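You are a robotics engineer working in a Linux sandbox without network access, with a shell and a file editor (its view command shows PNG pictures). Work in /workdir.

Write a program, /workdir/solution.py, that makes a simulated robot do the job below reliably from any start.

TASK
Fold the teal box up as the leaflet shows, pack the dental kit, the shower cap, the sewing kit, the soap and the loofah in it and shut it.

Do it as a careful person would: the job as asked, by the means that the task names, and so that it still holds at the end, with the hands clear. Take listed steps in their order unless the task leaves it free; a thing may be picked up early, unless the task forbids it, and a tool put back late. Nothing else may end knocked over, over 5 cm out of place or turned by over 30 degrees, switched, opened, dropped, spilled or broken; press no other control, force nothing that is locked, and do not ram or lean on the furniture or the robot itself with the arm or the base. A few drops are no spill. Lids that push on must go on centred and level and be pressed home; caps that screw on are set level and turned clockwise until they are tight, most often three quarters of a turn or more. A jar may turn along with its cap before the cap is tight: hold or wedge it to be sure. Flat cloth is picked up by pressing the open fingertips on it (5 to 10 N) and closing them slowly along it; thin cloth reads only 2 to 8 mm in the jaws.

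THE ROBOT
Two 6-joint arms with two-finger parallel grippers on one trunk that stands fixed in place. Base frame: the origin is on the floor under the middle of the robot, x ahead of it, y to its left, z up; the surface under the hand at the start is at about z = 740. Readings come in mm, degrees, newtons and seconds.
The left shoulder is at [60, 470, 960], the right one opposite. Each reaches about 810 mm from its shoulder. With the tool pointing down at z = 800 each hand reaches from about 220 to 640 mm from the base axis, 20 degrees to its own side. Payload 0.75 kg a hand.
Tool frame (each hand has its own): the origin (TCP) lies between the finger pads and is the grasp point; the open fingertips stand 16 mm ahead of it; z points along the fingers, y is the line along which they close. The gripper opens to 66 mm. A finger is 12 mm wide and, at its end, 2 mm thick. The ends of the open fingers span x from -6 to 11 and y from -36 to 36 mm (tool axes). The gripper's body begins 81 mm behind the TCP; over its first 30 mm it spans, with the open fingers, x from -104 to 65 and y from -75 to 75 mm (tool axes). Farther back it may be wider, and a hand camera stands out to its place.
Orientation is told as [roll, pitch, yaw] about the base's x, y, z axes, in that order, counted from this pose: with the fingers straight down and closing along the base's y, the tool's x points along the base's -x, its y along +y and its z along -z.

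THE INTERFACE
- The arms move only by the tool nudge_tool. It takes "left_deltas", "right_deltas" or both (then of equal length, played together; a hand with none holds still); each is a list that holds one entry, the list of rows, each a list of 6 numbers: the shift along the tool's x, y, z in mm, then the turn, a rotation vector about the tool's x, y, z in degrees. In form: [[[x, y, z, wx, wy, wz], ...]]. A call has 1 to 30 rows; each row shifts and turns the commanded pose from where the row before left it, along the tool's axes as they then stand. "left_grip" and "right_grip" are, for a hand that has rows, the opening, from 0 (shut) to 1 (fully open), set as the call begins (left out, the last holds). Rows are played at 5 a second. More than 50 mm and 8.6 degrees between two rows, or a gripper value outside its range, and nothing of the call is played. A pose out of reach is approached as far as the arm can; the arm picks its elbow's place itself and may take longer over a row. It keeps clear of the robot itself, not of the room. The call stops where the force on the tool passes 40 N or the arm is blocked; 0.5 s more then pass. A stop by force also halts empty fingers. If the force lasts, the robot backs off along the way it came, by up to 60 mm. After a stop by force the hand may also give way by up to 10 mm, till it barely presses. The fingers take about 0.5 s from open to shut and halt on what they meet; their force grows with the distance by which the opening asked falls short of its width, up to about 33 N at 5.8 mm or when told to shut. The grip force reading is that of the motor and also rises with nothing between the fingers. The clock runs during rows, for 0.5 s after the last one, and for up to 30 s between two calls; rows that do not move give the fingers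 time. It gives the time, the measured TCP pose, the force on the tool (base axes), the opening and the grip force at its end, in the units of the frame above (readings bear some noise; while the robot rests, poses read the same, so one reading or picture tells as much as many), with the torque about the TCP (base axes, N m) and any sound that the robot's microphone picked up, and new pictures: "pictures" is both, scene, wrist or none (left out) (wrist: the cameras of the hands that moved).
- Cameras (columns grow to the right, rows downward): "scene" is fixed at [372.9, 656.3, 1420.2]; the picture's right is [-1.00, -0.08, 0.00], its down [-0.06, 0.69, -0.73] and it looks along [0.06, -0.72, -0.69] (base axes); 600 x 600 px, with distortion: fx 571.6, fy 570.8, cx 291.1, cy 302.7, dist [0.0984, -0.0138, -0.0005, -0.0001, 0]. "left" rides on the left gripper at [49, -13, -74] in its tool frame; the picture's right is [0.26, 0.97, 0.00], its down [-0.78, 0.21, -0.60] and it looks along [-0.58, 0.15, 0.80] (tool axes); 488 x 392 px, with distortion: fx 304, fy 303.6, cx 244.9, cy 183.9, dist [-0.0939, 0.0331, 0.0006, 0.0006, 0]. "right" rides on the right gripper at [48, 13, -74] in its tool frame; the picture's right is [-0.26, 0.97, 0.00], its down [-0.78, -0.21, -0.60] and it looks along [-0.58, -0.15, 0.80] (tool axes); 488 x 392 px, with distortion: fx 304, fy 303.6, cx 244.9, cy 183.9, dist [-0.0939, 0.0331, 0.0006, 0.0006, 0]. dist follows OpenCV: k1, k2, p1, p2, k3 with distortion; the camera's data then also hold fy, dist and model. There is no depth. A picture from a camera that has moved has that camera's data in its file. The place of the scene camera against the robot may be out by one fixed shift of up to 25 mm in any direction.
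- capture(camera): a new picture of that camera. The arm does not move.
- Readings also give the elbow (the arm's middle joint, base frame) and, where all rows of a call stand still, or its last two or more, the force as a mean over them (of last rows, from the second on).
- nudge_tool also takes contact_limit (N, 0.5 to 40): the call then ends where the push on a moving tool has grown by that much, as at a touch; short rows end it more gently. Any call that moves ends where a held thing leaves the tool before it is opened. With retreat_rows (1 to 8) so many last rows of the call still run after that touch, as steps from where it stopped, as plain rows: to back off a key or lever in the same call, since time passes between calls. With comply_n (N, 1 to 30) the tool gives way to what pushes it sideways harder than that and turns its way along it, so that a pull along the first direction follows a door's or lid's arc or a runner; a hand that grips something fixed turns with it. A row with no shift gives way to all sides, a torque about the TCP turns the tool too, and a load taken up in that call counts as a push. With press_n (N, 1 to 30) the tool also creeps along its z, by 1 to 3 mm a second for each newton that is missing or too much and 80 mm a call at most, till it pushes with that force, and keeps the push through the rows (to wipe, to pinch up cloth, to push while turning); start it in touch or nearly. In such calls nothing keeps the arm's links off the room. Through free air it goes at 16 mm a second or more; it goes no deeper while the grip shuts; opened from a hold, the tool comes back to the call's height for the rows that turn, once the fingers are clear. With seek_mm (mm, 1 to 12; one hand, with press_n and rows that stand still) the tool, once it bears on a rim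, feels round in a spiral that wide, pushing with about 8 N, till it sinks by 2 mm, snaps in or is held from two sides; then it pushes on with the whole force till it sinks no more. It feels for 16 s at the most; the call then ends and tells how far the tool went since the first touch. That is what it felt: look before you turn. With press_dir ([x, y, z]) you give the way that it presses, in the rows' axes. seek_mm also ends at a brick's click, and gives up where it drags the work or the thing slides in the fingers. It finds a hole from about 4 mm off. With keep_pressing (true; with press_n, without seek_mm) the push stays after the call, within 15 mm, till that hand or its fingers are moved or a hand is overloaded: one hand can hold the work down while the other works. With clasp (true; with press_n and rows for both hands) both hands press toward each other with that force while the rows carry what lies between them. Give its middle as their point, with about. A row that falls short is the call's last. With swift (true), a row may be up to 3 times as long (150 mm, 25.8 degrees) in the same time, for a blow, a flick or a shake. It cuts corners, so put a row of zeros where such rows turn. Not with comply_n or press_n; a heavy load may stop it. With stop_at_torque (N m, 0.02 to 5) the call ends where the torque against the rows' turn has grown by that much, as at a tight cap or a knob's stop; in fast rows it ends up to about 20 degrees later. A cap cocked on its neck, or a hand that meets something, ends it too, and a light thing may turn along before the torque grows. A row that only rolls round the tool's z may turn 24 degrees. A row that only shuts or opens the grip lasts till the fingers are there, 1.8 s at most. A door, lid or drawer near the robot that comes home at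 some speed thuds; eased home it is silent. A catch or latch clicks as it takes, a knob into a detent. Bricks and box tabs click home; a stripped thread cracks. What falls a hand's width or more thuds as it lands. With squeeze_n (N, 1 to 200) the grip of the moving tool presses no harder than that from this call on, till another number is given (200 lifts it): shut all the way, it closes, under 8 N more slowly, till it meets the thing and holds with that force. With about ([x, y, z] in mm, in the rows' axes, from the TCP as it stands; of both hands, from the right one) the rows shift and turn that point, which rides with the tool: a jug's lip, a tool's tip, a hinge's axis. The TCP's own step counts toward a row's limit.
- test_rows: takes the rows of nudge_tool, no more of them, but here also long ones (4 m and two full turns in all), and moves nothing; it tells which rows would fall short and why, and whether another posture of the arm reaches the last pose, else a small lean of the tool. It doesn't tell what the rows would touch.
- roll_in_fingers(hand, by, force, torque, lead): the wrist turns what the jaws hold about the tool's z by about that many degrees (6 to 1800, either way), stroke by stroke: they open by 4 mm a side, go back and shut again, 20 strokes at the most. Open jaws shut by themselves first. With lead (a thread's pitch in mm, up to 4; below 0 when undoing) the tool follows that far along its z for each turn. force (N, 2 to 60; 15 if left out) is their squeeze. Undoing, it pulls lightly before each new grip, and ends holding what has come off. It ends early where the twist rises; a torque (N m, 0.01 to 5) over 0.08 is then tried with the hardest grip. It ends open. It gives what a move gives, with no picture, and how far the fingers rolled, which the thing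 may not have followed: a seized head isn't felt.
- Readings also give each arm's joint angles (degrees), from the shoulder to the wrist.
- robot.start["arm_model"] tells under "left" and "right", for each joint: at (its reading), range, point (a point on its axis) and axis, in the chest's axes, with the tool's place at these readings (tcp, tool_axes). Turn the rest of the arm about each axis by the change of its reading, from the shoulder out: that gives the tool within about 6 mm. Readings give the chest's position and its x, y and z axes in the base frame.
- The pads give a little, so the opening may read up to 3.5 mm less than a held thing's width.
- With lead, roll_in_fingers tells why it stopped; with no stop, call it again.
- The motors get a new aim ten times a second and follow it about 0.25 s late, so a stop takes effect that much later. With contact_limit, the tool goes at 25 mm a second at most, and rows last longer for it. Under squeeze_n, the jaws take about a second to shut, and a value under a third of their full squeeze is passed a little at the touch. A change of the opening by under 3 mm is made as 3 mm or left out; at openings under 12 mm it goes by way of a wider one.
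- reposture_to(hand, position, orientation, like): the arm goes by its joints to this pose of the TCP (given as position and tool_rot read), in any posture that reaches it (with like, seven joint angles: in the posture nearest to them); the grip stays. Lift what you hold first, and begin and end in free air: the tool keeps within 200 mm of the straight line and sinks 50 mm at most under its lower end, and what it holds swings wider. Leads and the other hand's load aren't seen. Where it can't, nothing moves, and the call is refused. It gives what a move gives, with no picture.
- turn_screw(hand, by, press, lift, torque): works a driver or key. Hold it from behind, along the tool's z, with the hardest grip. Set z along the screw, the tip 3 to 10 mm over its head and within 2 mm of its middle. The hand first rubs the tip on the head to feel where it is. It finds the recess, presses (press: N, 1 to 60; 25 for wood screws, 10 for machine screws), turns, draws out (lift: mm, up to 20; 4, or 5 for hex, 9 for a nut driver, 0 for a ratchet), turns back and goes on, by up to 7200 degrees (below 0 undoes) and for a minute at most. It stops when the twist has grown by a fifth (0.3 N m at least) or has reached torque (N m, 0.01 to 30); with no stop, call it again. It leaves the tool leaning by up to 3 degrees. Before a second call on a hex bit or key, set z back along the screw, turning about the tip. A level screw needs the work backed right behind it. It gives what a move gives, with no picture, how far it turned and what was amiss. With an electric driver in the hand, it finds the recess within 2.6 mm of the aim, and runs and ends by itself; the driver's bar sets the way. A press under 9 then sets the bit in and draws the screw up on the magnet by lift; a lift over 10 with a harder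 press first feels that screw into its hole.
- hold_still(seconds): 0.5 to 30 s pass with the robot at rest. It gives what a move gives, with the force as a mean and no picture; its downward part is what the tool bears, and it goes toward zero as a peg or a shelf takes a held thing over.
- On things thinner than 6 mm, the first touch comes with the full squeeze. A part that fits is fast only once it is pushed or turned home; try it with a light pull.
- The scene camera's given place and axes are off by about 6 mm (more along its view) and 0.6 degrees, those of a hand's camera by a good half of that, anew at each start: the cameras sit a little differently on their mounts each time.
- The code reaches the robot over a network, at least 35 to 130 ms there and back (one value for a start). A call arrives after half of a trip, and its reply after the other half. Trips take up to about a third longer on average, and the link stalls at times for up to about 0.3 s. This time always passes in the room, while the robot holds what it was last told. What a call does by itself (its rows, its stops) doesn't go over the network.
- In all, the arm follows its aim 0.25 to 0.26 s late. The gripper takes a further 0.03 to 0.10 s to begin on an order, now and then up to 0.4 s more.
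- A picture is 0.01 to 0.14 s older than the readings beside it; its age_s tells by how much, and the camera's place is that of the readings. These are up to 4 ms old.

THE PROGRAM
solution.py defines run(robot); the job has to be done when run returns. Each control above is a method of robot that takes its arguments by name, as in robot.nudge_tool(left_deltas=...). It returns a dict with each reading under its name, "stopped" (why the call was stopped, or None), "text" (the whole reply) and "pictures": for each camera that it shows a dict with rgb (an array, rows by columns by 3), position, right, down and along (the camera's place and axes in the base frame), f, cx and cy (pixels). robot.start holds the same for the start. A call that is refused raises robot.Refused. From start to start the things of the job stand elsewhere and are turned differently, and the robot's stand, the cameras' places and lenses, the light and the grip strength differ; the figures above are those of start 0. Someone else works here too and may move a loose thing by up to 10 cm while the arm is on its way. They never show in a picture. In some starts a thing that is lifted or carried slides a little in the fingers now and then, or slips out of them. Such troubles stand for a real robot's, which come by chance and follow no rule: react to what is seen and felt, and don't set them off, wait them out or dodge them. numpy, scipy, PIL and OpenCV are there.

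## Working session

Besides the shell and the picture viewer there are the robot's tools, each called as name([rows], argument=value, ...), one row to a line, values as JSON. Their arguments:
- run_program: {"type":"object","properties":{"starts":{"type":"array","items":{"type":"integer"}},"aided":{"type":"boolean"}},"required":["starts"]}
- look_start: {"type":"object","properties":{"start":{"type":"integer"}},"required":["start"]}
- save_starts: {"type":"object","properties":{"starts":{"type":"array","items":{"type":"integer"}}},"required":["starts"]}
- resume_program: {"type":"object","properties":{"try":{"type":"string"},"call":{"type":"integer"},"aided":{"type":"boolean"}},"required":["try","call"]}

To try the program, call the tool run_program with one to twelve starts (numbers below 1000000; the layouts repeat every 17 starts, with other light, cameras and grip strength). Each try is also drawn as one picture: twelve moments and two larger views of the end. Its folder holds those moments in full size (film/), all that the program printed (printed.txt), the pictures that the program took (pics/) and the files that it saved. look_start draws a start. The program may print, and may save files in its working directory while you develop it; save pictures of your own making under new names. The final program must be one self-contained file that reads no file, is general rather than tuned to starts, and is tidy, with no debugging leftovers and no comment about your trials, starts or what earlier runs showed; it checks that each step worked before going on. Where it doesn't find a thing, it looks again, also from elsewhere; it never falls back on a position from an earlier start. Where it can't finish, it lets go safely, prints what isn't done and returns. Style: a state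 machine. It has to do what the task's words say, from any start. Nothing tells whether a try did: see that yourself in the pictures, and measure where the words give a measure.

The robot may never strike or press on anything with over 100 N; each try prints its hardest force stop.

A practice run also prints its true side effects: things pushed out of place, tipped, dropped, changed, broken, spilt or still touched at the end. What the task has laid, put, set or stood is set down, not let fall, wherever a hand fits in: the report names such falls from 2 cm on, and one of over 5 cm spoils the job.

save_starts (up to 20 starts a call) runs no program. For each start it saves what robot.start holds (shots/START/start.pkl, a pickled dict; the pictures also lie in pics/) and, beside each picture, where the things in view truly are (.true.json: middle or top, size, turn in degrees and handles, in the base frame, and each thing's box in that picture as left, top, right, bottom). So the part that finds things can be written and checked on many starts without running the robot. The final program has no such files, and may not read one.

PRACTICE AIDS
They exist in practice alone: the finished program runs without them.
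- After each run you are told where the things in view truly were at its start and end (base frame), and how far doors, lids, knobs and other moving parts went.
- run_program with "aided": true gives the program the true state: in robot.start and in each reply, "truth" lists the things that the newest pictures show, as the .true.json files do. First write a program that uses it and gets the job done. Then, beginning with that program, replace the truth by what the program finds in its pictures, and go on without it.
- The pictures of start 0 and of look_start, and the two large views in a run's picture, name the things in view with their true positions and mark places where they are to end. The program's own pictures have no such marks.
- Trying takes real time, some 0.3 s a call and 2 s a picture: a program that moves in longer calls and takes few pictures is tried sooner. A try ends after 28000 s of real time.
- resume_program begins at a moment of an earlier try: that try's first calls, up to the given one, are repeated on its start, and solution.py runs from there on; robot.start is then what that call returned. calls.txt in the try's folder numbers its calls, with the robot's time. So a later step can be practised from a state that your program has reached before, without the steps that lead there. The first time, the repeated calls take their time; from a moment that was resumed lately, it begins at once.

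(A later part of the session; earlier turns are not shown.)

```bash
cd /workdir && cat src/p4_motion.py src/p5_strokes.py
```

```text
# ------------------------------------------------------------------ moving

MID = (0, 0, TIP)
NO_LOAD = (0, 0, 0, *MID)


class Arm:
    """Turns wanted true tool poses and pushes into commands for soft joints with friction."""
    FRICTION = np.array([.17, .71, .48, .2, .23, .19])
    SAG = np.array([0, -.16, -.07, -.3, -.5, 0])
    STIFFNESS = np.radians([90, 255, 250, 45, 70, 20]) * 1000

    def __init__(self, name, reading):
        self.name = name
        self.offsets = np.zeros(6)
        self.opening = OPEN
        self.read(reading)
        self.restart()
        self.command = self.setpoint(self.aim, self.load)

    def read(self, reading):
        turn = Rotation.from_euler('xyz', reading[self.name + '_tool_rot'], degrees=True).as_matrix()
        self.reported = rigid(reading[self.name + '_position'], turn) @ DOWN
        self.q = ik(self.name, self.reported)
        self.width = reading[self.name + '_gripper_width']
        self.force = np.linalg.norm(reading[self.name + '_wrist_force'])

    def restart(self):
        """After a stop the robot goes on from where it is."""
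        self.command, self.sure = self.reported, False
        self.aim = self.pose()
        self.bias = np.zeros(3)
        self.way = np.zeros(6)
        self.load = np.array(NO_LOAD, float)
        self.last = self.q.copy()

    def pose(self):
        return fk(self.name, self.q + self.offsets)

    def error(self):
        return self.pose()[:3, 3] - self.aim[:3, 3]

    def trim(self):
        """Makes up for the error that the tool has in free air."""
        self.bias = self.bias - np.clip(self.error(), -6, 6)

    def setpoint(self, M, load):
        """The command that brings the tool to M while it pushes with a load (force, point in the tool frame)."""
        q = ik(self.name, shift(*self.bias) @ M)
        waist, elbow, fore, wrist, tool = links(self.name, q)
        points = np.array([F[:3, 3] for F in (waist, waist, elbow, fore, fore, fore)])
        axes = np.array([F[:3, k] for F, k in ((waist, 2), (waist, 1), (waist, 1), (fore, 2), (fore, 1), (tool, 2))])
        masses = ((points[0] + points[2]) / 2, .8, 2), ((points[2] + points[3]) / 2, .7, 3), (points[3] + M[:3, :3] @ [-6, 0, 80], .8, 6)
        weight = sum(kg * np.cross(at - points, [0, 0, -9.81e-3]) * (np.arange(6) < n)[:, None] for at, kg, n in masses)
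        give = np.cross(axes, apply(M, load[3:]) - points) @ load[:3] / self.STIFFNESS
        q -= self.offsets
        moved = abs(q - self.last) > .06
        self.way = np.where(moved, np.sign(q - self.last), self.way)
        self.last = np.where(moved, q, self.last)
        return fk(self.name, q + give + self.SAG * (weight * axes).sum(1) + self.FRICTION * self.way)

    def commands(self, path, load):
        """Commands along a path, over which the load changes evenly to the given one."""
        begin = self.load
        self.load = begin if load is None else np.array(load, float)
        out = [self.command]
        for i, M in enumerate(path):
            out += line(out[-1], self.setpoint(M, begin + (self.load - begin) * (i + 1) / len(path)), 49, 8.5)
        self.aim = path[-1]
        return out[1:]


def route(hand, A, B, room, wanted=22):
    """Rows from A to B that keep room(poses) at the wanted mm, or at what the ends have; None if there are none."""
    rng = np.random.default_rng(0)
    t = np.linspace(0, 1, 25)[:, None]
    lifts = np.array([0, 40, 90, 150, 220])[:, None] * np.linspace(0, 1, 7)
    up, down = ik(hand, shift(z=lifts) @ A), ik(hand, shift(z=lifts[:, ::-1]) @ B)
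    swerves = np.r_[np.zeros((1, 6)), rng.normal(size=(40, 6)) * [16, 12, 12, 20, 15, 30] * rng.uniform(.3, 1.3, (40, 1))]
    tries = np.array([np.r_[u[:-1], u[-1] + t * (d[0] - u[-1]) + np.sin(np.pi * t) * s, d[1:]] for u, d in zip(up, down) for s in swerves])
    poses = fk(hand, tries)
    turn = np.degrees(np.arccos(np.clip((np.einsum('...ij,...ij', poses[:, 1:, :3, :3], poses[:, :-1, :3, :3]) - 1) / 2, -1, 1)))
    rows = np.cumsum(np.c_[np.zeros(len(tries)), np.maximum(norm(np.diff(poses[..., :3, 3], axis=1)) / 42, turn / 7.6) + 1e-6], 1)
    first, last = room(np.array([A, B]))
    need = np.minimum(wanted, np.minimum(first + 3 * rows, last + 3 * (rows[:, -1:] - rows)) - 2)
    for batch in np.split(np.argsort(rows[:, -1]), [2, 12, 50]):
        for k in batch[(room(poses[batch]) >= need[batch]).all(1)][:1]:
            at = np.linspace(0, rows[k, -1], int(rows[k, -1]) + 2)[1:]
            return list(fk(hand, np.column_stack([np.interp(at, rows[k], q) for q in tries[k].T])))


class Hands:
    """Both arms, with the cameras."""

    def __init__(self, robot):
        self.robot = robot
        self.arm = {h: Arm(h, robot.start) for h in HANDS}
        self.cargo = {h: np.zeros((0, 4)) for h in HANDS}
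        self.clicks = 0
        self.take(robot.start)
        self.mount = {v.camera: v.mount for v in self.views if v.camera in HANDS}

    def take(self, reply):
        self.clicks += reply['text'].count('click')
        if 'left_position' in reply:
            self.readings = reply
            for arm in self.arm.values():
                arm.read(reply)
        self.views = [View(c, p, self.arm.get(c)) for c, p in (reply.get('pictures') or {}).items()]
        return reply

    def capture(self, *cameras):
        views = []
        for camera in cameras:
            self.take(self.robot.capture(camera=camera))
            views += self.views
        return views

    def settle(self, hand):
        """Rows are relative, and stops change the robot's command; in free air a move by the joints sets it anew."""
        arm = self.arm[hand]
        if arm.sure and norm(arm.error()) < 5:
            return
        turn = Rotation.from_matrix((arm.command @ DOWN)[:3, :3]).as_euler('xyz', degrees=True)
        with contextlib.suppress(self.robot.Refused):
            self.take(self.robot.reposture_to(hand=hand, position=arm.command[:3, 3].tolist(), orientation=turn.tolist(),
                                              like=self.readings[hand + '_joint angles']))
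            arm.sure = True

    def move(self, paths, loads={}, grips={}, **options):
        """Plays a path for each given hand; raises Blocked where the robot stops."""
        commands = {h: self.arm[h].commands(path, loads.get(h)) for h, path in paths.items()}
        n = max(map(len, commands.values()))
        for i in range(0, n, 30):
            args = {k: v for k, v in options.items() if v is not None}
            for h, c in commands.items():
                arm = self.arm[h]
                c = [arm.command] + (c + c[-1:] * (n - len(c)))[i:i + 30]
                args[h + '_deltas'] = [[untwist(inv(A) @ B).tolist() for A, B in zip(c, c[1:])]]
                arm.command = c[-1]
                if grips.get(h) is not None:
                    args[h + '_grip'] = grips[h] / OPEN
                    arm.opening = grips[h]
            reply = self.take(self.robot.nudge_tool(**args))
            if reply['stopped'] or 'out of reach' in reply['text']:
                for h in paths:
                    if reply['stopped'] or h + ' hand out of reach' in reply['text']:
                        self.arm[h].restart()
                raise Blocked(reply['stopped'] or 'out of reach')
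        return reply

    def go(self, hand, *goals, mm=25., deg=6., least=1, load=None, grip=None, **options):
        """Takes one hand through some poses in straight lines."""
        path = [self.arm[hand].aim]
        for goal in goals:
            path += line(path[-1], goal, mm, deg, least)
        return self.move({hand: path[1:]}, {hand: load}, {hand: grip}, **options)

    def stay(self, hand, rows, **options):
        return self.go(hand, self.arm[hand].aim, least=rows, **options)

    def room(self, hand, poses, blocks, other=None, opening=OPEN):
        """How far (mm) a hand at these poses keeps from its limits, the blocks and the other arm."""
        balls = arm_balls(hand, poses, np.r_[hand_balls(opening), self.cargo[hand]])
        room = np.minimum(reach(hand, poses) + 8, gap(balls, blocks + [TABLE_TOP]))
        if other is not None:
            room = np.minimum(room, apart(arm_balls(hand, poses), arm_balls(OTHER[hand], other)) - 6)
        return room

    def rest(self, hand, blocks):
        """A pose on the hand's own side, out of the other's way."""
        x, y, z, spin = grid((270, 330, 400), (260, 340, 420, 500), (930, 1000), range(0, 360, 30)).T
        poses = shift(x, y * np.sign(SHOULDER[hand][1]), z) @ rot('z', spin) @ DOWN
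        return poses[np.argmax(np.minimum(self.room(hand, poses, blocks), 40) + y / 30 - self.effort(hand, poses) / 4)]

    def travel(self, goals, blocks, grips={}):
        """Takes one hand or both through free air to their goals, by way of their rests if need be."""
        if self.cross(goals, blocks, grips):
            return
        for h in goals:
            self.cross({h: self.rest(h, blocks)}, blocks, {})
        if not self.cross(goals, blocks, grips):
            raise Failed('no free way for the ' + ' and '.join(goals) + ' hand')

    def cross(self, goals, blocks, grips):
        """Moves the hands together if they can, else in turn; tells whether there was a way."""
        now = {h: self.arm[h].aim for h in HANDS}
        opening = {h: max(self.arm[h].opening, grips.get(h, 0)) for h in HANDS}

        def way(h, other):
            if other is None or apart(arm_balls(h, goals[h]), arm_balls(OTHER[h], other)) > 8:
                return route(h, now[h], goals[h], lambda poses: self.room(h, poses, blocks, other, opening[h]))

        def plans():
            if len(goals) == 2:
                paths = {h: way(h, None) for h in HANDS}
                if all(paths.values()):
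                    n = max(map(len, paths.values()))
                    balls = [arm_balls(h, np.array(p + p[-1:] * (n - len(p)))) for h, p in paths.items()]
                    room = apart(*balls)
                    if room.min() >= min(35, room[0] - 1, room[-1] - 1):
                        yield [paths]
                for h, g in OTHER.items():
                    yield [{h: way(h, now[g])}, {g: way(g, goals[h])}]
            else:
                yield [{h: way(h, now[OTHER[h]]) for h in goals}]

        for plan in plans():
            if all(all(paths.values()) for paths in plan):
                for h in goals:
                    self.arm[h].bias = np.zeros(3)
                for paths in plan:
                    self.move({h: p + p[-1:] for h, p in paths.items()}, dict.fromkeys(paths, NO_LOAD), grips)
                    for h in paths:
                        self.settle(h)
                return True
        return False

    def outlooks(self, hand, target, distances):
        """Tool poses from which the hand's camera looks down at a point."""
        heading, lean, spin, distance = grid(range(0, 360, 45), (8, 25, 42), range(0, 360, 30), distances).T
        M = rot('z', heading) @ rot('y', lean) @ rot('z', spin) @ DOWN
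        camera = M @ self.mount[hand]
        M[:, :3, 3] = target - camera[:, :3, 3] - distance[:, None] * camera[:, :3, 2]
        return M[camera[:, 2, 2] < -.55]

    def effort(self, hand, poses):
        """About how many rows it takes to get to these poses."""
        arm = self.arm[hand]
        return (abs(ik(hand, poses) - ik(hand, arm.aim)) / [5, 5, 6, 9, 8, 8]).max(-1)
# ------------------------------------------------------------------ the folds
# A stroke is given in the frame of a crease: u across it and out, v along it, w up.

OUTER, INNER = (0, OPEN / 2, TIP), (0, -OPEN / 2 - 1, TIP)
ACROSS = rigid((0, 0, 0), [[0, 1, 0], [1, 0, 0], [0, 0, -1]])
ROLL = 16

# The hand goes through the poses while its point pushes with the force; then it does what the duty names.
Move = namedtuple('Move', 'poses force point grip mm rows duty')


def move(*poses, force=(0, 0, 0), point=OUTER, grip=None, mm=6, rows=1, duty=None):
    return Move(poses, np.array(force, float), np.array(point, float), grip, mm, rows, duty)


def pad(u, v, w, lean=0, roll=0, yaw=0, point=OUTER):
    """The tool pose that has this point of a finger at u, v, w, with the jaws across the crease."""
    return shift(u, v, w) @ rot('z', yaw) @ rot('x', roll) @ rot('y', lean) @ ACROSS @ shift(*-np.array(point, float))


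def at_rest(angle):
    """The angle to which a crease springs back from this one."""
    return .585 * angle - 4.5


def corner(s):
    """The corner of the fingertip that has got under the card."""
    return 6 * s, OPEN / 2, TIP - 12 * sind(ROLL)


def on_edge(u, w, lean, s):
    return pad(u, 12.5 * s, w, lean, -ROLL * s, 10 * s, corner(s))


def on_face(r, angle, s, lean=7):
    lean, roll = np.interp(angle, (105, 165), (lean, max(25, lean + 8))), np.interp(angle, (105, 165), (ROLL, 10))
    return pad(r * cosd(angle) + 1.5 * sind(angle), 6 * s, 1.5 + r * sind(angle) - 1.5 * cosd(angle), lean, -roll * s)


def get_under(length, s, push, lean=7):
    """One corner of a fingertip lifts the card's edge by friction, and the other walks in under it."""
    first, u, w = (-6 * s, OPEN / 2, TIP), length - push / 4, 12 * sind(ROLL)

    def at(u, w, roll, yaw=-10):
        return pad(u, 0, w, lean, roll * s, yaw * s, first)

    return [move(at(length + 12, 45, 3), grip=OPEN),
            move(at(length + 8, 12, 3), mm=9, duty='aim'),
            move(at(length + 7, 0, 3), mm=4),
            move(force=(0, 0, -6), point=first, rows=2, duty='feel'),
            move(at(length + 7, 2, 3), at(length + 1, -.5, 3), point=first, mm=2),
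            move(at(u, 0, 3), force=(-push, 0, -4), point=first, mm=2, rows=3, duty='edge'),
            move(at(u, w / 2, -ROLL / 2), force=(-push, 0, -3), point=first, duty='stay low'),
            move(at(u, w, -ROLL), force=(-push, 0, -3), point=first, duty='stay low'),
            move(at(u, w, -ROLL, 0), on_edge(u, w + 1, lean, s), force=(-push, 0, 0), point=corner(s), mm=25, duty='rise')]


def lift(length, start, s, push, lean):
    """Raises a panel by its edge from where it rests to 55 degrees."""
    def at(angle, out=0):
        return on_edge((length - 2) * cosd(angle) + 1.5 * sind(angle) + out, length * sind(angle), lean + min(8, angle / 1.5), s)

    first = np.degrees(5 / length)
    if start < first:
        moves = get_under(length, s, push, lean)
    else:
        below = max(min(start, 55) - 2 * first, first / 2)
        moves = [move(shift(z=55) @ at(below, 12), grip=OPEN), move(at(below, 12), mm=12)]
    angles = [a for a in (2 * first, 3.2 * first, 25, 35, 45, 55) if a > min(start, 54)]
    return moves + [move(*map(at, angles), force=(-.8 * push, 0, 0), point=corner(s), mm=length / 13)]


def bend(length, r, start, top, press, s, lean):
    """Folds a short panel over to the top angle, so that it springs back to about upright."""
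    moves = lift(length, start, s, 10, lean)
    for angles, force in (((78,), (-5, 0, -1)), ((95, 115), (-6, 0, -3)), ((130, 145), (-4, 0, -6)), ((160, 176), (-1, 0, -press))):
        if angles[0] < top:
            moves.append(move(*[on_face(r, min(a, top), s, lean) for a in angles], force=force))
    last = moves[-1]
    back = [on_face(r, a, s, lean) for a in (150, 125, 100, 80, 60) if at_rest(top) - 30 < a < top]
    return moves + [move(force=last.force, rows=10, duty='gauge'), move(*back, mm=10), move(shift(z=60) @ back[-1], mm=25)]


def twist_ear(start, turn, tilt):
    """Pinches an ear by its upper edge and twists it far round; u, v, w are those of its upright hinge."""
    def at(angle, w=38):
        return rot('z', angle * turn) @ pad(0, 40 * turn, w, roll=tilt * turn, point=MID)

    start = min(start + 15, 80) if start > 10 else -20
    return [move(at(start, 85), grip=60 if start < 60 else 36),
            move(at(start, 62), mm=9, duty='aim'),
            move(at(start), mm=9),
            move(grip=0, rows=3, duty='pinched'),
            move(*map(at, np.linspace(start, 168, 12)[1:]), mm=25),
            move(rows=8, duty='pinched'),
            move(*map(at, np.linspace(168, 90, 6)[1:]), mm=25),
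            move(grip=30, rows=2),
            move(at(90, 95), mm=25)]


def raise_front(front, turn, s):
    """Breaks the double crease at the top of the front wall, then raises the wall."""
    def at(u, w, lean):
        return pad(u, 6 * s, w, lean, -8 * s)

    if turn > 25:
        u = max(51 * cosd(front) + 57 * cosd(front + turn), 56) + 14
        moves = [move(at(u, 90, 8), grip=OPEN), move(at(u, 22, 8), at(62, 30, 5), mm=10)]
    else:
        moves = get_under(107.7, s, 7) + [
            move(on_edge(105, 12, 10, s), on_edge(102, 24, 15, s), on_edge(96, 36, 15, s), force=(-5, 0, 0), point=corner(s), mm=5),
            move(on_edge(84, 40, 8, s), on_edge(74, 38, 5, s), force=(-7, 0, -2), point=corner(s), mm=5)]
    return moves + [move(at(55, 37, 0), at(33, 32, 4), force=(-6, 0, -2), mm=5),
                    move(force=(-5, 0, -2), rows=3),
                    move(at(50, 35, 6), at(74, 28, 12), at(68, 12, 20), mm=9),
                    move(at(58, 4, 22), force=(-5, 0, -1), mm=5),
                    move(at(56, 9, 22), at(53, 17, 22), force=(-7, 0, 3), mm=5),
                    move(at(48, 29, 22), at(40, 39, 22), at(27, 49, 22), force=(-7, 0, -1.5), mm=5),
                    move(at(50, 40, 18), at(66, 28, 12), mm=12),
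                    move(at(70, 110, 12), mm=25)]


def roll_over(front, roll):
    """One finger holds the front wall upright while the other rolls the inner wall over the ears and into the slots."""
    def outer(u, w, lean, opening):
        return pad(u, 0, w, lean, roll, point=(0, opening / 2, TIP))

    def under(angle):
        r = np.interp(angle, (20, 85), (46, 41))
        return outer(r * cosd(angle), 1.5 + r * sind(angle), np.interp(angle, (10, 85), (20, 42)), OPEN)

    def astride(opening, w, lean=0, u=1.5, force=(0, 0, 0), **options):
        return move(outer(u, w, lean, max(opening, 10)), grip=opening, force=force, point=MID, **options)

    start = np.clip(front - 12, 8, 50)
    clear = under(start) @ shift(y=9)
    return [move(clear @ shift(z=-85), grip=OPEN),
            move(clear @ shift(z=-55), mm=10, duty='aim'),
            move(clear, mm=12),
            move(*map(under, np.linspace(start, 85, 7)), force=(-5, 0, 0)),
            *[astride(opening, 42, 42, 3, (-5, 0, -1)) for opening in (59, 52, 45, 39)],
            astride(39, 43, 24, 2, (-4, 0, -2)),
            astride(39, 37, 4, force=(-2, 0, -6)),
            astride(32, 30, force=(-2, 0, -8), rows=3),
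            astride(32, 5, force=(-2, 0, -7), mm=4),
            astride(22, 5, force=(-1, 0, -4), rows=3),
            astride(13, 5, force=(0, 0, -3), rows=3),
            astride(0, 5, rows=3),
            move(outer(1.5, 5, 7, 10), outer(1.5, 5, -10, 10), point=MID, grip=0, rows=6, duty='click'),
            move(rows=2, duty='gripped'),
            move(grip=30, rows=2),
            move(outer(1.5, 20, 0, 10), outer(1.5, 80, 0, 10), mm=20)]


def press_home(v, roll):
    """Presses the top of the front wall down until its tabs click."""
    def at(w):
        return pad(-4.5, v, w + 2 * abs(sind(roll)), 0, roll, 90, MID)

    return ([move(at(85), grip=0), move(at(65), mm=10), move(at(55), mm=4)] +
            [move(force=(0, 0, -n), point=MID, rows=4) for n in (12, 22)] + [move(at(65), mm=5), move(at(110), mm=25)])


def tip_up(start, lean, roll):
    """Bends the crease of the back wall, which is held flat, by pushing the tray over by its front wall."""
    def at(angle, out=0):
        return shift(*apply(rot('y', angle), (-175 - out, 0, 35))) @ pad(0, 0, 1.5, -np.interp(angle, (0, 90), (40, lean)), roll, point=MID)

    def push(*angles, force=8, **options):
        return move(*map(at, angles), force=apply(rot('y', angles[-1]), (force, 0, 0)), point=MID, **options)

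    moves = [move(shift(z=60) @ at(start, 16), grip=0), move(at(start, 16), mm=12, duty='aim'), move(at(start), mm=4), push(start, rows=3)]
    moves += [push(a - 10, a, mm=11) for a in (15, 35, 55, 75, 92) if a > start + 10]
    return moves + [push(93, rows=8), push(85, 75, 65, force=6, mm=14), push(55, 45, force=4, mm=12),
                    move(at(45, 12), mm=4), move(shift(z=50) @ at(45, 30), mm=25)]


def shut_lid(back, lid, roll):
    """Draws the lid over by its far corner, squeezes the flap in behind the front wall and presses the lid home."""
    def on(back, lid, inset, lean=0, opening=OPEN):
        a = back + lid
        u = 51.1 * cosd(back) + (163.1 - inset) * cosd(a) + 1.5 * sind(a)
        w = 1.5 + 51.1 * sind(back) + (163.1 - inset) * sind(a) - 1.5 * cosd(a)
        return pad(u, 0, w, lean, roll, point=(0, opening / 2 + 1, TIP))

    def hook(back, lid):
        return shift(z=-22) @ on(back, lid, 0) if back + lid < 90 else on(back, lid, 24)

    def tuck(angle, opening, force=(0, 0, 0), **options):
        angle = max(angle, back + lid)
        return move(on(87, angle - 87, 50, 149 - angle + .6 * (opening - 49), opening), grip=opening, force=force, point=MID, mm=4, **options)

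    swing = [(b, l) for b, l in ((55, 3), (65, 7), (75, 10), (85, 12), (90, 22), (90, 34), (90, 43), (90, 52)) if b + l > back + lid]
    if swing:
        start = shift(10) @ hook(back, lid)
        moves = [move(shift(z=80) @ start, grip=OPEN), move(start, mm=15), move(*[hook(*k) for k in swing], force=(-1, 0, -.5), mm=16)]
    else:
        moves = [move(shift(z=70) @ on(back, lid, 50), grip=OPEN), move(shift(z=25) @ on(back, lid, 50), mm=12)]
    if back + lid < 170:
        moves += [tuck(145, OPEN, np.multiply((1.5, 0, -1.5), bool(swing)), duty='aim'),
                  tuck(148, 58, (4, 0, -2.5), rows=4),
                  tuck(150, 49, (6, 0, -3.5), rows=4, duty='aim'),
                  tuck(154, 49, (6, 0, -3), rows=3, duty='aim'),
                  tuck(159, 49, (6, 0, -3), rows=3),
                  tuck(169, 49, (6, 0, -2), duty='sunk'),
                  tuck(170, OPEN, (0, 0, -1))]
    return moves + [move(on(90, 85, 48, 5), force=(0, 0, -1.5), mm=4, rows=3, duty='aim'),
                    move(on(90, 89.5, 48, 7), force=(0, 0, -1.5), mm=3),
                    move(force=(0, 0, -1.5), rows=20, duty='release'),
                    move(shift(z=8) @ on(90, 90, 48, 7), mm=4),
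                    move(shift(z=90) @ on(90, 90, 48, 7), mm=25)]
```

```bash
cd /workdir && cat src/p6_plan.py src/p7_pack.py
```

```text
# ------------------------------------------------------------------ planning

SIDES = ['right', 'left']
EARS = [f'{side}_{end}_ear' for end in ('front', 'back') for side in SIDES]
TRAY = SIDES + EARS + ['front', 'top', 'inner']
LID_PARTS = ['right_wing', 'left_wing', 'flap']
STAGES = [SIDES, EARS, ['front'], ['inner'], ['tabs'], ['back'], LID_PARTS]
WALL_TOP = 54.1
ENOUGH, AMPLE = 12, 20

Stroke = namedtuple('Stroke', 'frame moves flip cost')
Plan = namedtuple('Plan', 'score margin hand stroke hold')


def poses_of(stroke):
    return stroke.frame @ np.array([M for m in stroke.moves for M in m.poses]) @ rot('z', stroke.flip)


def pressing(spots, tilts):
    """Poses in which the shut fingers stand on these spots, with the spot and the tilt of each."""
    turns = np.r_[grid([0], [0], range(0, 360, 90)), grid(range(0, 360, 45), tilts, range(0, 360, 90))]
    heading, tilt, spin = np.tile(turns, (len(spots), 1)).T
    spots = np.repeat(spots, len(turns), 0)
    return shift(*spots.T) @ shift(z=5 * sind(tilt)) @ rot('z', heading) @ rot('y', tilt) @ rot('z', spin) @ shift(z=TIP) @ DOWN, spots, tilt


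def slippery(poses):
    """Whether fingers that stand in these poses touch with their smooth flank instead of their pads."""
    return poses[..., 2, 0] < -.4


def places_of(rows):
    """The frames of footprints at rows of x, y and yaw."""
    return shift(rows[..., 0], rows[..., 1], TABLE) @ rot('z', rows[..., 2])


def tipping(state, tilt):
    """The states of the box while it is rocked about its back crease to this tilt."""
    return [BOX.state(state, tilt=t) for t in np.linspace(state[4], tilt, int(np.ceil(abs(tilt - state[4]) / 4)) + 1)]


def wall_grips(state):
    """Poses that pinch a standing wall of the box, in the frame of its base, each with a cost."""
    walls = [(side, 0, state[BOX.index(side)]) for side in SIDES if state[BOX.index(side)] > 65]
    if state[BOX.index('top')] > 80:
        walls.append(('front', -3.4, 90))
    level = BOX.state(unplaced(state), tilt=0)
    return [(BOX.crease(level, wall) @ rot('y', 90 - angle) @ pad(u, v, 30, roll=roll, point=MID) @ rot('z', flip),
             abs(v) / 25 + abs(roll) / 10 + 5 * (wall == 'front'))
            for wall, u, angle in walls for v, roll, flip in grid((-45, 0, 45), range(-45, 46, 15), (0, 180))]


class Step:
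    """One fold of the box in this state: the strokes that make it, and where the other hand may hold the box down.

    All is given in the frame of the box's footprint.
    """

    def __init__(self, name, state):
        self.name = name
        self.before = BOX.state(unplaced(state), tilt=state[BOX.index('back')] * (name in LID_PARTS + ['back']))
        self.strokes, self.spots, self.press, self.tilts = [], None, 0, (20, 35, 50)
        self.swept, self.failures, self.clearance = [], [], 3
        kind = ('side' if name in SIDES else 'ear' if name in EARS else 'lid_part' if name in LID_PARTS else name)
        self.after = BOX.state(self.before, **getattr(self, 'design_' + kind)())
        self.states = [self.before, *self.swept, self.after]
        self.keys = np.array([P[np.linspace(0, len(P) - 1, 14).round().astype(int)] for P in map(poses_of, self.strokes)])
        self.cost = np.array([[s.cost] for s in self.strokes], float)
        self.pair = 99 + 0 * self.cost
        if self.press:
            self.choose_holds()

    def angle(self, part):
        return self.before[BOX.index(part)]

    def achieved(self, state):
        """Whether the box in this state shows the fold."""
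        def angle(*parts):
            return sum(state[BOX.index(part)] for part in parts)

        if self.name in ('inner', 'tabs'):
            return angle('front') > 78 and angle('top', 'inner') > 160
        if self.name == 'shut':
            return angle('back', 'lid') > 174 and angle('flap') > 80
        least = {'front': 12, 'back': 24, 'flap': 40}.get(self.name, 80)
        return angle(self.name) > least and (self.name != 'front' or angle('top', 'inner') > 48)

    def add(self, frame, moves, cost=0):
        self.strokes += [Stroke(frame, moves, flip, cost) for flip in (0, 180)]

    def sweep(self, part, passed, failed):
        self.swept += [BOX.state(self.before, **{part: a}) for a in passed]
        self.failures += [BOX.state(self.before, **{part: a}) for a in failed]

    def design_side(self):
        crease = BOX.crease(self.before, self.name)
        for v, s, lean in itertools.product((-58, 0, 58), (1, -1), (7, 22)):
            self.add(crease @ shift(y=v - 6 * s), bend(51.5, 42, self.angle(self.name), 166, 15, s, lean), abs(v) / 30 + lean / 5)
        self.spots, self.press = grid(range(-60, 61, 30), (-110, -60, -30, 0, 30, 60, 110), [3]), 22
        self.sweep(self.name, (45, 125, 165), range(0, 80, 12))
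        return {self.name: 88, self.name + '_front_ear': -36, self.name + '_back_ear': -36}

    def design_ear(self):
        x, y = BOX.hinges[BOX.names.index(self.name)][:2, 3]
        turn = np.sign(x * y)
        for tilt in (0, 12):
            self.add(shift(x, y) @ rot('z', 0 if x > 0 else 180), twist_ear(self.angle(self.name), turn, tilt), tilt / 6)
        self.spots, self.press = grid((-75, -35, 0, 35, 75), (-178, -155, -115, -55, -20, 20, 55, 115, 160, 200), [3]), 15
        self.sweep(self.name, (30, 160), range(-40, 60, 15))
        return {self.name: 90}

    def design_front(self):
        for v, s in itertools.product((-12, 0, 12), (1, -1)):
            moves = raise_front(self.angle('front'), self.angle('top') + self.angle('inner'), s)
            self.add(BOX.crease(self.before, 'front') @ shift(y=v - 6 * s), moves, abs(v) / 8)
        self.spots, self.press = grid(range(-60, 61, 20), (0, 20, 40, 55), [3]), 20
        self.swept = [BOX.state(self.before, front=60, top=45, inner=20)]
        self.failures = [BOX.state(self.before, front=f, top=t, inner=t) for f in (0, 25) for t in (0, 12, 25, 40) if f + t < 65]
        return dict(front=29, top=45, inner=20)

    def design_inner(self):
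        for v, roll in itertools.product((-10, 0, 10), (-12, 0, 12)):
            self.add(BOX.crease(self.before, 'front') @ shift(y=v), roll_over(self.angle('front'), roll), abs(v) / 6 + abs(roll) / 4)
        self.spots, self.press = grid(range(-60, 61, 20), (15, 35, 55), [3]), 20
        self.swept = [BOX.state(self.before, front=88, top=45, inner=20)]
        self.failures = [BOX.state(self.before, front=f, top=t, inner=t) for f in (20, 45, 65, 80) for t in (33, 52, 70)]
        return dict(front=90, top=82, inner=97)

    def design_tabs(self):
        for v, roll in itertools.product((-20, 0, 20), (-20, 0, 20)):
            self.add(BOX.crease(self.before, 'front') @ shift(y=v), press_home(v, roll), abs(v) / 10 + abs(roll) / 4)
        self.failures = [BOX.state(self.before, front=f, top=50, inner=55) for f in (45, 60, 80)]
        return dict(front=90, top=90, inner=90)

    def design_back(self):
        def tipped(*angles):
            return [BOX.state(self.before, back=a, tilt=a) for a in angles]

        crease = BOX.crease(tipped(0)[0], 'back')
        for v, lean, roll in itertools.product((-35, 0, 35), (15, 40), (-25, 0, 25)):
            self.add(crease @ shift(y=v), tip_up(max(0, self.angle('back')), lean, roll), abs(v) / 20 + abs(roll) / 8 + lean / 20)
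        self.spots, self.press, self.tilts = grid((-18, 0, 18), (108, 116), [3]), 20, (35, 50)
        self.swept, self.failures = tipped(25, 70, 92), tipped(0, 12, 24, 48) + [BOX.state(self.before, back=45, tilt=0)]
        return dict(back=36, tilt=36)

    def design_lid_part(self):
        self.before[BOX.index('lid')] = 0
        top, offsets = (105, (-45, 0, 45)) if self.name == 'flap' else (172, (-20, 0, 20))
        for v, s, lean in itertools.product(offsets, (1, -1), (7, 22)):
            self.add(BOX.crease(self.before, self.name) @ shift(y=v), bend(43.3, 32, self.angle(self.name), top, 9, s, lean), abs(v) / 30 + lean / 5)
        self.spots, self.press = grid(range(-60, 61, 30), (195, 220, 250, 275) + (110, 160) * (self.name != 'flap'), [3]), 20
        self.sweep(self.name, (45, 90, top), range(0, int(at_rest(top)) - 10, 12))
        return {self.name: at_rest(top)}

    def design_shut(self):
        for v, roll in itertools.product((-45, -15, 15, 45), (-24, -12, 0, 12, 24)):
            moves = shut_lid(self.angle('back'), self.angle('lid'), roll)
            self.add(BOX.crease(self.before, 'back') @ shift(y=v), moves, abs(v) / 30 + abs(roll) / 5)
        self.spots, self.press, self.tilts, self.clearance = grid(range(-45, 46, 15), [-82.5], [WALL_TOP]), 16, (50, 62), 6
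        self.swept = [BOX.state(self.before, back=90, lid=a, flap=f) for a, f in ((0, 58), (30, 58), (56, 58), (66, 90), (80, 90))]
        self.failures = [BOX.state(self.before, back=b, lid=a, flap=90 if a + b > 160 else 58) for b in (47, 70, 88) for a in range(0, 85, 10)]
        if self.angle('back') + self.angle('lid') > 160:
            self.before[BOX.index('flap')] = 90
        return dict(back=90, lid=90, flap=90, right_wing=92, left_wing=92)

    def within_reach(self, places):
        """A quick test of places for the box: whether the wrists could be near enough to the shoulders."""
        def near(hand, poses):
            wrists = poses[..., :3, 3] - HAND * poses[..., :3, 2]
            shoulders = np.einsum('nji,nj->ni', places[:, :3, :3], SHOULDER[hand] - places[:, :3, 3])
            return np.any([(norm(shoulders[:, None] - w) < 592).all(1) for w in wrists], 0)

        return np.any([near(hand, self.keys) & (near(other, self.holds[::3, None]) if self.press else True) for hand, other in OTHER.items()], 0)

    def choose_holds(self):
        """Keeps the poses of the holding hand that are clear of the card and of the working hand."""
        holds, spots, tilt = pressing(self.spots, self.tilts)
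        balls = hand_balls(0)
        card = [block for s in self.states[:-1] for block in BOX.blocks(s)]
        clear = gap(placed(balls[balls[:, 2] < 0], holds), card + [(shift(z=-500), TABLE_TOP[1])]) >= self.clearance
        holds, spots, tilt = holds[clear], spots[clear], tilt[clear]
        hull, radii = placed(HULL, holds)
        pair = np.array([np.min([apart(placed(HULL, M), (hull, radii)) for M in keys[::2]], 0) for keys in self.keys])
        offside = np.array([abs(apply(inv(s.frame), spots)[:, 1]) for s in self.strokes]) * (self.name not in EARS)
        pair[offside > (62 if self.name == 'shut' else 90)] = -99
        used = pair.max(0) >= ENOUGH
        self.holds, self.spots, self.pair = holds[used], spots[used], pair[:, used]
        self.cost = self.cost + (tilt / 7 + offside / 8 + 10 * slippery(holds))[:, used]


class Chart:
    """The places to which the box in this state can slide, as rows of x, y and yaw, with the ways there."""

    def __init__(self, room, state, turning):
        self.room, self.state = room, state
        here = state[[0, 1, 3]]
        cells = grid(range(-30, 31), range(-45, 46), range(-30 * turning, 30 * turning + 1))
        rows = here + cells * [16, 16, 6]
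        reached = np.min([norm(rows[:, :2] - at[:2]) for at in SHOULDER.values()], 0) < 760
        cells = cells[reached & (rows[:, 0] > min(230, here[0] - 1)) & (abs(rows[:, 1] - 60) < max(330, abs(here[1] - 60) + 1)) | ~cells.any(1)]
        cells = cells[np.argsort(norm(cells), kind='stable')]
        clear = room.fits(state, places_of(here + cells * [16, 16, 6]))
        free = clear >= min(6, clear[0] - 2)
        self.rows = here + cells[free] * [16, 16, 6]
        i, j = cKDTree(cells[free]).query_pairs(1.8, output_type='ndarray').T
        lengths = norm((self.rows[i] - self.rows[j]) * [1, 1, 2]) * (1 + 6 / np.clip(clear[free][j], 2, 30))
        graph = csr_matrix((lengths, (i, j)), shape=(len(self.rows),) * 2)
        self.far, self.before = csgraph.dijkstra(graph, False, 0, return_predecessors=True)

    def way(self, k):
        """The states of the box along a smooth way to a place."""
        way = [k]
        while way[-1]:
            way.append(self.before[way[-1]])
        way = self.rows[way[::-1]]
        for _ in range(30 * (len(way) > 2)):
            smooth = (way[:-2] + way[1:-1] + way[2:]) / 3
            ok = self.room.fits(self.state, places_of(smooth)) >= np.minimum(self.room.fits(self.state, places_of(way[1:-1])), 16)
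            way[1:-1][ok] = smooth[ok]
        return [BOX.state(self.state, x=x, y=y, yaw=yaw) for x, y, yaw in way]


class Room:
    """The table with what stands on it; tells where the box may lie and how the hands can work on it."""

    def __init__(self, corners):
        self.table = cv2.convexHull(np.float32(corners[:, :2]).copy())[:, 0].astype(float)
        self.leaflet, self.board = [], []

    def inside(self, points):
        """How far points lie within the part of the table that is known."""
        along = np.roll(self.table, -1, 0) - self.table
        inward = along[:, ::-1] * [-1, 1] / norm(along)[:, None]
        return (points[..., :2] @ inward.T - (self.table * inward).sum(1)).min(-1)

    def fits(self, state, places):
        """The room (mm) around the box in this state when its footprint is at these places."""
        if len(places) > 2000:
            return np.concatenate([self.fits(state, part) for part in np.array_split(places, len(places) // 1000)])
        rim = BOX.rim_points(BOX.frames(unplaced(state)))[::7]
        raised = rim[rim[:, 2] > 12]
        room = gap((apply(places, rim), 0), self.leaflet + self.board + [COLUMN])
        if len(raised):
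            room = np.minimum(room, gap((apply(places, raised), 0), [DECK]))
        middle = (0, 200 if state[4] > 20 else 0, 0)
        return np.minimum(room, self.inside(apply(places, [middle])[..., 0, :]) - 30)

    def free(self, hand, poses, opening=OPEN, board=True):
        """The room left to a hand at work, which keeps off the board too unless it works there."""
        room = reach(hand, poses)
        near = room > 0
        balls = arm_balls(hand, poses[near], hand_balls(opening))
        room[near] = np.minimum(room[near], gap(balls, self.leaflet + self.board * board) + 4)
        return room

    def plan(self, step, place, least=ENOUGH, thorough=True):
        """The best way to do a step with the box at this place, if there is one."""
        keys, plans = place @ step.keys, []
        tips = apply(keys, [MID])[..., 0, :]
        footed = np.where(tips[..., 2] < TABLE + 12, self.inside(tips) + ENOUGH, 99).min(1)
        for hand, other in OTHER.items():
            margin = np.minimum(np.minimum(self.free(hand, keys).min(1) * unbroken(hand, keys), footed)[:, None], step.pair)
            if step.press:
                margin[:, (margin.max(0) < least) | (self.inside(apply(place, step.spots)) < 10)] = -99
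                used = margin.max(0) >= least
                margin[:, used] = np.minimum(margin[:, used], self.free(other, place @ step.holds[used], 0))
            score = np.where(margin < least, -np.inf, np.minimum(margin, 28) - step.cost)
            for k in np.argsort(-score, axis=None)[:30 if thorough else 1]:
                i, j = np.unravel_index(k, score.shape)
                if score[i, j] == -np.inf:
                    break
                hold, m = step.holds[j] if step.press else None, min(margin[i, j], 28)
                if step.press and thorough:
                    m = min(m, apart(arm_balls(hand, keys[i]), arm_balls(other, place @ hold)).min())
                if m >= least:
                    plans.append(Plan(m - step.cost[i, j], m, hand, step.strokes[i], hold))
        return max(plans, key=lambda p: p.score, default=None)

    def prospects(self, steps, chart, merit):
        """Places on a chart, the best first: the first step can be done there, and as many of the others as may be."""
        places = places_of(chart.rows)
        clear = np.where(np.isfinite(chart.far), 30., 0)
        for s in steps[0].states[::-1]:
            ok = clear >= ENOUGH
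            clear[ok] = np.minimum(clear[ok], self.fits(s, places[ok]))
        fitting = np.flatnonzero(clear >= ENOUGH)
        fitting = fitting[steps[0].within_reach(places[fitting])]
        scores = {}
        for k in np.random.default_rng(0).permutation(fitting)[:2000]:
            plan = self.plan(steps[0], places[k], AMPLE - 4, False)
            if plan:
                scores[k] = clear[k] / 3 - chart.far[k] / 35 + 2 * plan.score
            if len(scores) == 120:
                break
        rated = []
        for value, k in sorted(zip(list(scores.values()) + merit(places[list(scores)]), scores), reverse=True)[:60]:
            if not self.plan(steps[0], places[k], AMPLE - 4):
                continue
            for step in steps[1:]:
                plan = self.suits(step, places[k], AMPLE - 4, False)
                if not plan:
                    break
                value += 6 + plan.score / 3
            rated.append((value, k))
        return [k for _, k in sorted(rated, reverse=True)]

    def suits(self, step, place, least=ENOUGH, thorough=True):
        """Like plan, where the box also has room for the step."""
        if min(self.fits(s, place[None])[0] for s in step.states) >= least - 8:
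            return self.plan(step, place, least, thorough)

    def best_hand(self, paths, costs, opening, board=True):
        """The hand and the number of the path that it can follow best, if there is any."""
        margins = np.array([self.free(hand, paths, opening, board).min(1) * unbroken(hand, paths) for hand in HANDS])
        score = np.where(margins >= ENOUGH, np.minimum(margins, 28) - costs, -np.inf)
        h, k = np.unravel_index(score.argmax(), score.shape)
        return (HANDS[h], k) if score[h, k] > -np.inf else None

    def legs(self, states):
        """Hands with their paths that pinch a wall and take the box through these states, and the state after each."""
        grips, costs = map(np.array, zip(*wall_grips(states[0])))
        paths = np.array([BOX.frames(s)[0] for s in states]) @ grips[:, None]
        legs, first = [], 0
        while first < len(states) - 1:
            margins = np.array([self.free(hand, paths[:, first:], 36) for hand in HANDS])
            jumps = np.array([abs(np.diff(ik(hand, paths[:, first:]), axis=1)).max(-1) > 60 for hand in HANDS])
            margins = np.minimum.accumulate(np.where(np.insert(jumps, 0, False, -1), 0, margins), -1)
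            steady = [s[4] in (states[0][4], states[-1][4]) for s in states[first:]]
            ends = np.flatnonzero((margins >= ENOUGH + 2).any((0, 1)) & steady)
            if not ends.any() or len(legs) == 4:
                return None
            h, k = np.unravel_index(np.argmax(np.minimum(margins[..., ends[-1]], 28) - costs - 99 * (margins[..., ends[-1]] < ENOUGH)), margins.shape[:2])
            legs.append((HANDS[h], paths[k, first:first + ends[-1] + 1], states[first + ends[-1]]))
            first += ends[-1]
        return legs

    def slide(self, spots, way, blocks, gripping):
        """A hand and its path that set the shut fingers on one of the spots, clear of the blocks, and take them along a way."""
        poses, spots, tilt = pressing(spots, (15, 30, 42, 52))
        clear = np.min([gap(placed(hand_balls(0), shift(z=z) @ poses), blocks) for z in (0, 15, 30)], 0)
        usable = (clear > 3) & (gap(placed(hand_balls(0)[1:7], poses), [TABLE_TOP]) > 0) & ~(slippery(poses) & gripping)
        cost = tilt / 6 + norm(spots - spots.mean(0)) / 25 - np.minimum(clear, 18)
        paths = shift(*way.T) @ poses[usable, None]
        best = usable.any() and self.best_hand(paths[:, ::max(1, len(way) // 4)], cost[usable], 0, False)
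        return (best[0], paths[best[1]]) if best else None

    def shove(self, board, heading, distance, blocks):
        """A hand and its path that push the board by its edge, in line with its middle."""
        slant = abs(np.array([cosd(heading - board[3]), sind(heading - board[3])]))
        k = np.argmax(slant / BOARD.size[:2])
        if slant[k] < cosd(29):
            return None
        way = np.array([cosd(heading), sind(heading), 0])
        spot = board[:3] - way * (BOARD.size[k] / 2 + 16) / slant[k]
        return self.slide(spot[None], np.linspace(0, distance + 11 / slant[k], 9)[:, None] * way, blocks + BOARD.blocks(board), False)
# ------------------------------------------------------------------ packing

LONG_SLOTS = np.array([(0., 58)])
SHORT_SLOTS = grid((-42, 42), (17, -38))
PICK_PLAY, PUT_PLAY, STRETCHED = 18, 7, 9
FLOOR = (np.array([0, 5., 0]), np.array([91., 76, 0]))

Item = namedtuple('Item', 'shape state')
Transfer = namedtuple('Transfer', 'hand grip width goal')


def item_grips(shape):
    """Poses that take an item by two of its sides, in its own frame, with the width between the jaws and a cost.

    Grips that lean or lie off the middle reach farther, and cost more than STRETCHED.
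    """
    options = [(axis, roll, off, lean, flip) for axis in (0, 1) if shape.size[axis] < OPEN - 8
               for roll, off, lean, flip in itertools.product(range(-48, 49, 12), (0, .15, .3), (0, -13, 13), (0, 180))
               if (abs(roll) > 30 or not off and not lean) and (shape.size[axis] < 35 or not lean)]
    axis, roll, off, lean, flip = np.array(options).T
    width, length = shape.size[axis.astype(int)], shape.size[1 - axis.astype(int)]
    height = np.maximum(shape.size[2] / 2, 3 + 8 * cosd(roll) + 6 * abs(sind(roll))) + 18 * abs(sind(lean))
    poses = (rot('z', 90 * axis) @ shift(0, -off * length * np.sign(roll), height) @ rot('y', lean) @ rot('x', roll)
             @ ACROSS @ shift(z=8 - TIP) @ rot('z', flip))
    stretch = 20 * off + abs(lean) / 3
    return poses, width, abs(roll) / 8 + np.maximum(width - 48, 0) / 4 + stretch + STRETCHED * (stretch > 0)


def outline_points(shape):
    return shape.rim[shape.rim[:, 2] == 0][::2] + [0, 0, shape.size[2] / 2]


def in_box(item, box):
    """Whether an item lies on the floor of the box."""
    points = apply(inv(stand(box)) @ stand(item.state), outline_points(item.shape))
    return (abs(points - FLOOR[0])[:, :2] < FLOOR[1][:2] + 4).all()


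def straddles(room, hand, poses, opening, blocks):
    """The room (mm) for a hand that comes straight down to these poses among the blocks."""
    margin = room.free(hand, poses, opening, False)
    for z in (0, 20, 45):
        ok = margin >= ENOUGH
        raised = shift(z=z) @ poses[ok]
        margin[ok] = np.minimum(margin[ok], np.minimum(reach(hand, raised), 11 + 2 * gap(placed(hand_balls(opening), raised), blocks)))
    return margin


def berths(item, box, packed):
    """Free places for an item on the floor of the box, each with a cost."""
    slots = LONG_SLOTS if item.shape.size[0] > 100 else SHORT_SLOTS
    offsets = grid(range(-12, 13, 4), range(-12, 13, 6), range(0, 360, 90))
    if len(slots) == 1:
        offsets = grid((-10, 0, 10), (*range(-120, -100, 5), -8, -4, 0, 4), (0, 180))
    x, y, yaw = np.concatenate([offsets + [*slot, 0] for slot in slots]).T
    places = stand(box) @ shift(x, y, 3) @ rot('z', yaw)
    points = apply(places, outline_points(item.shape))
    walls = (FLOOR[1][:2] - abs(apply(inv(stand(box)), points) - FLOOR[0])[..., :2]).min((1, 2))
    clear = np.minimum(walls, gap((points, 0), packed))
    cost = np.tile(norm(offsets[:, :2]), len(slots)) / 2 + 8 * (yaw % 180 > 0) - np.minimum(clear, 8) - y / 40
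    return places[clear >= 4], cost[clear >= 4]


def ratings(room, shape, blocks, places, play, wanted=True):
    """How well each hand, with each (wanted) grip, gets at an item at each of the places."""
    grips, widths, costs = item_grips(shape)
    margins = np.zeros((len(HANDS), len(grips), len(places)))
    for h, k in np.argwhere(np.broadcast_to(wanted, margins.shape[:2])):
        margins[h, k] = straddles(room, HANDS[h], places @ grips[k], min(OPEN, widths[k] + play), blocks)
    return np.where(margins >= ENOUGH, np.minimum(margins, 20) - costs[:, None] / 2, -np.inf)


def picks(room, shape, blocks, pose):
    """The ratings for taking an item from this pose; a hand stretches only if it has to."""
    rating = ratings(room, shape, blocks, pose[None], PICK_PLAY)
    plain = item_grips(shape)[2][:, None] < STRETCHED
    return np.where(plain | ~(np.isfinite(rating) & plain).any(1, keepdims=True), rating, -np.inf)


def slot_share(room, shape, pose, blocks, box, places):
    """For each place of the box, the share of the slots to which one hand can take an item from this pose."""
    grips, widths, _ = item_grips(shape)
    slots = LONG_SLOTS if shape.size[0] > 100 else SHORT_SLOTS
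    spots = (shift(*slots.T, 3)[:, None] @ rot('z', np.arange(0, 360, 90 if len(slots) > 1 else 180)))
    reached = np.zeros((len(places), len(slots)), bool)
    for h, k in np.argwhere(np.isfinite(picks(room, shape, blocks, pose)[..., 0])):
        poses = spots @ grips[k]
        clear = gap(placed(hand_balls(widths[k] + PUT_PLAY), poses), BOX.blocks(box, ['base'])) > 0
        reached |= ((reach(HANDS[h], places[:, None, None] @ poses) > ENOUGH + 4) & clear).any(-1)
    return reached.mean(1)


def transfer(room, item, blocks, goals, costs, stopovers):
    """The best way to take an item to one of the goals or, failing that, to a stopover from which it can be done."""
    grips, widths, grip_costs = item_grips(item.shape)
    pick = picks(room, item.shape, blocks, stand(item.state))
    score = pick + ratings(room, item.shape, blocks, goals, PUT_PLAY, np.isfinite(pick[..., 0])) - costs
    if np.isfinite(pick).any() and not np.isfinite(score).any():
        put = ratings(room, item.shape, blocks, goals, PUT_PLAY, grip_costs < STRETCHED) - costs
        goals, there = stopovers, ratings(room, item.shape, blocks, stopovers, PICK_PLAY, np.isfinite(pick[..., 0]) | np.isfinite(put).any(-1))
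        onward = (there + put.max(-1, keepdims=True, initial=-np.inf)).max((0, 1))
        score = pick + there + onward - norm(goals[:, :2, 3] - item.state[:2]) / 60
    if np.isfinite(score).any():
        h, k, n = np.unravel_index(score.argmax(), score.shape)
        return Transfer(HANDS[h], grips[k], widths[k], goals[n])
```

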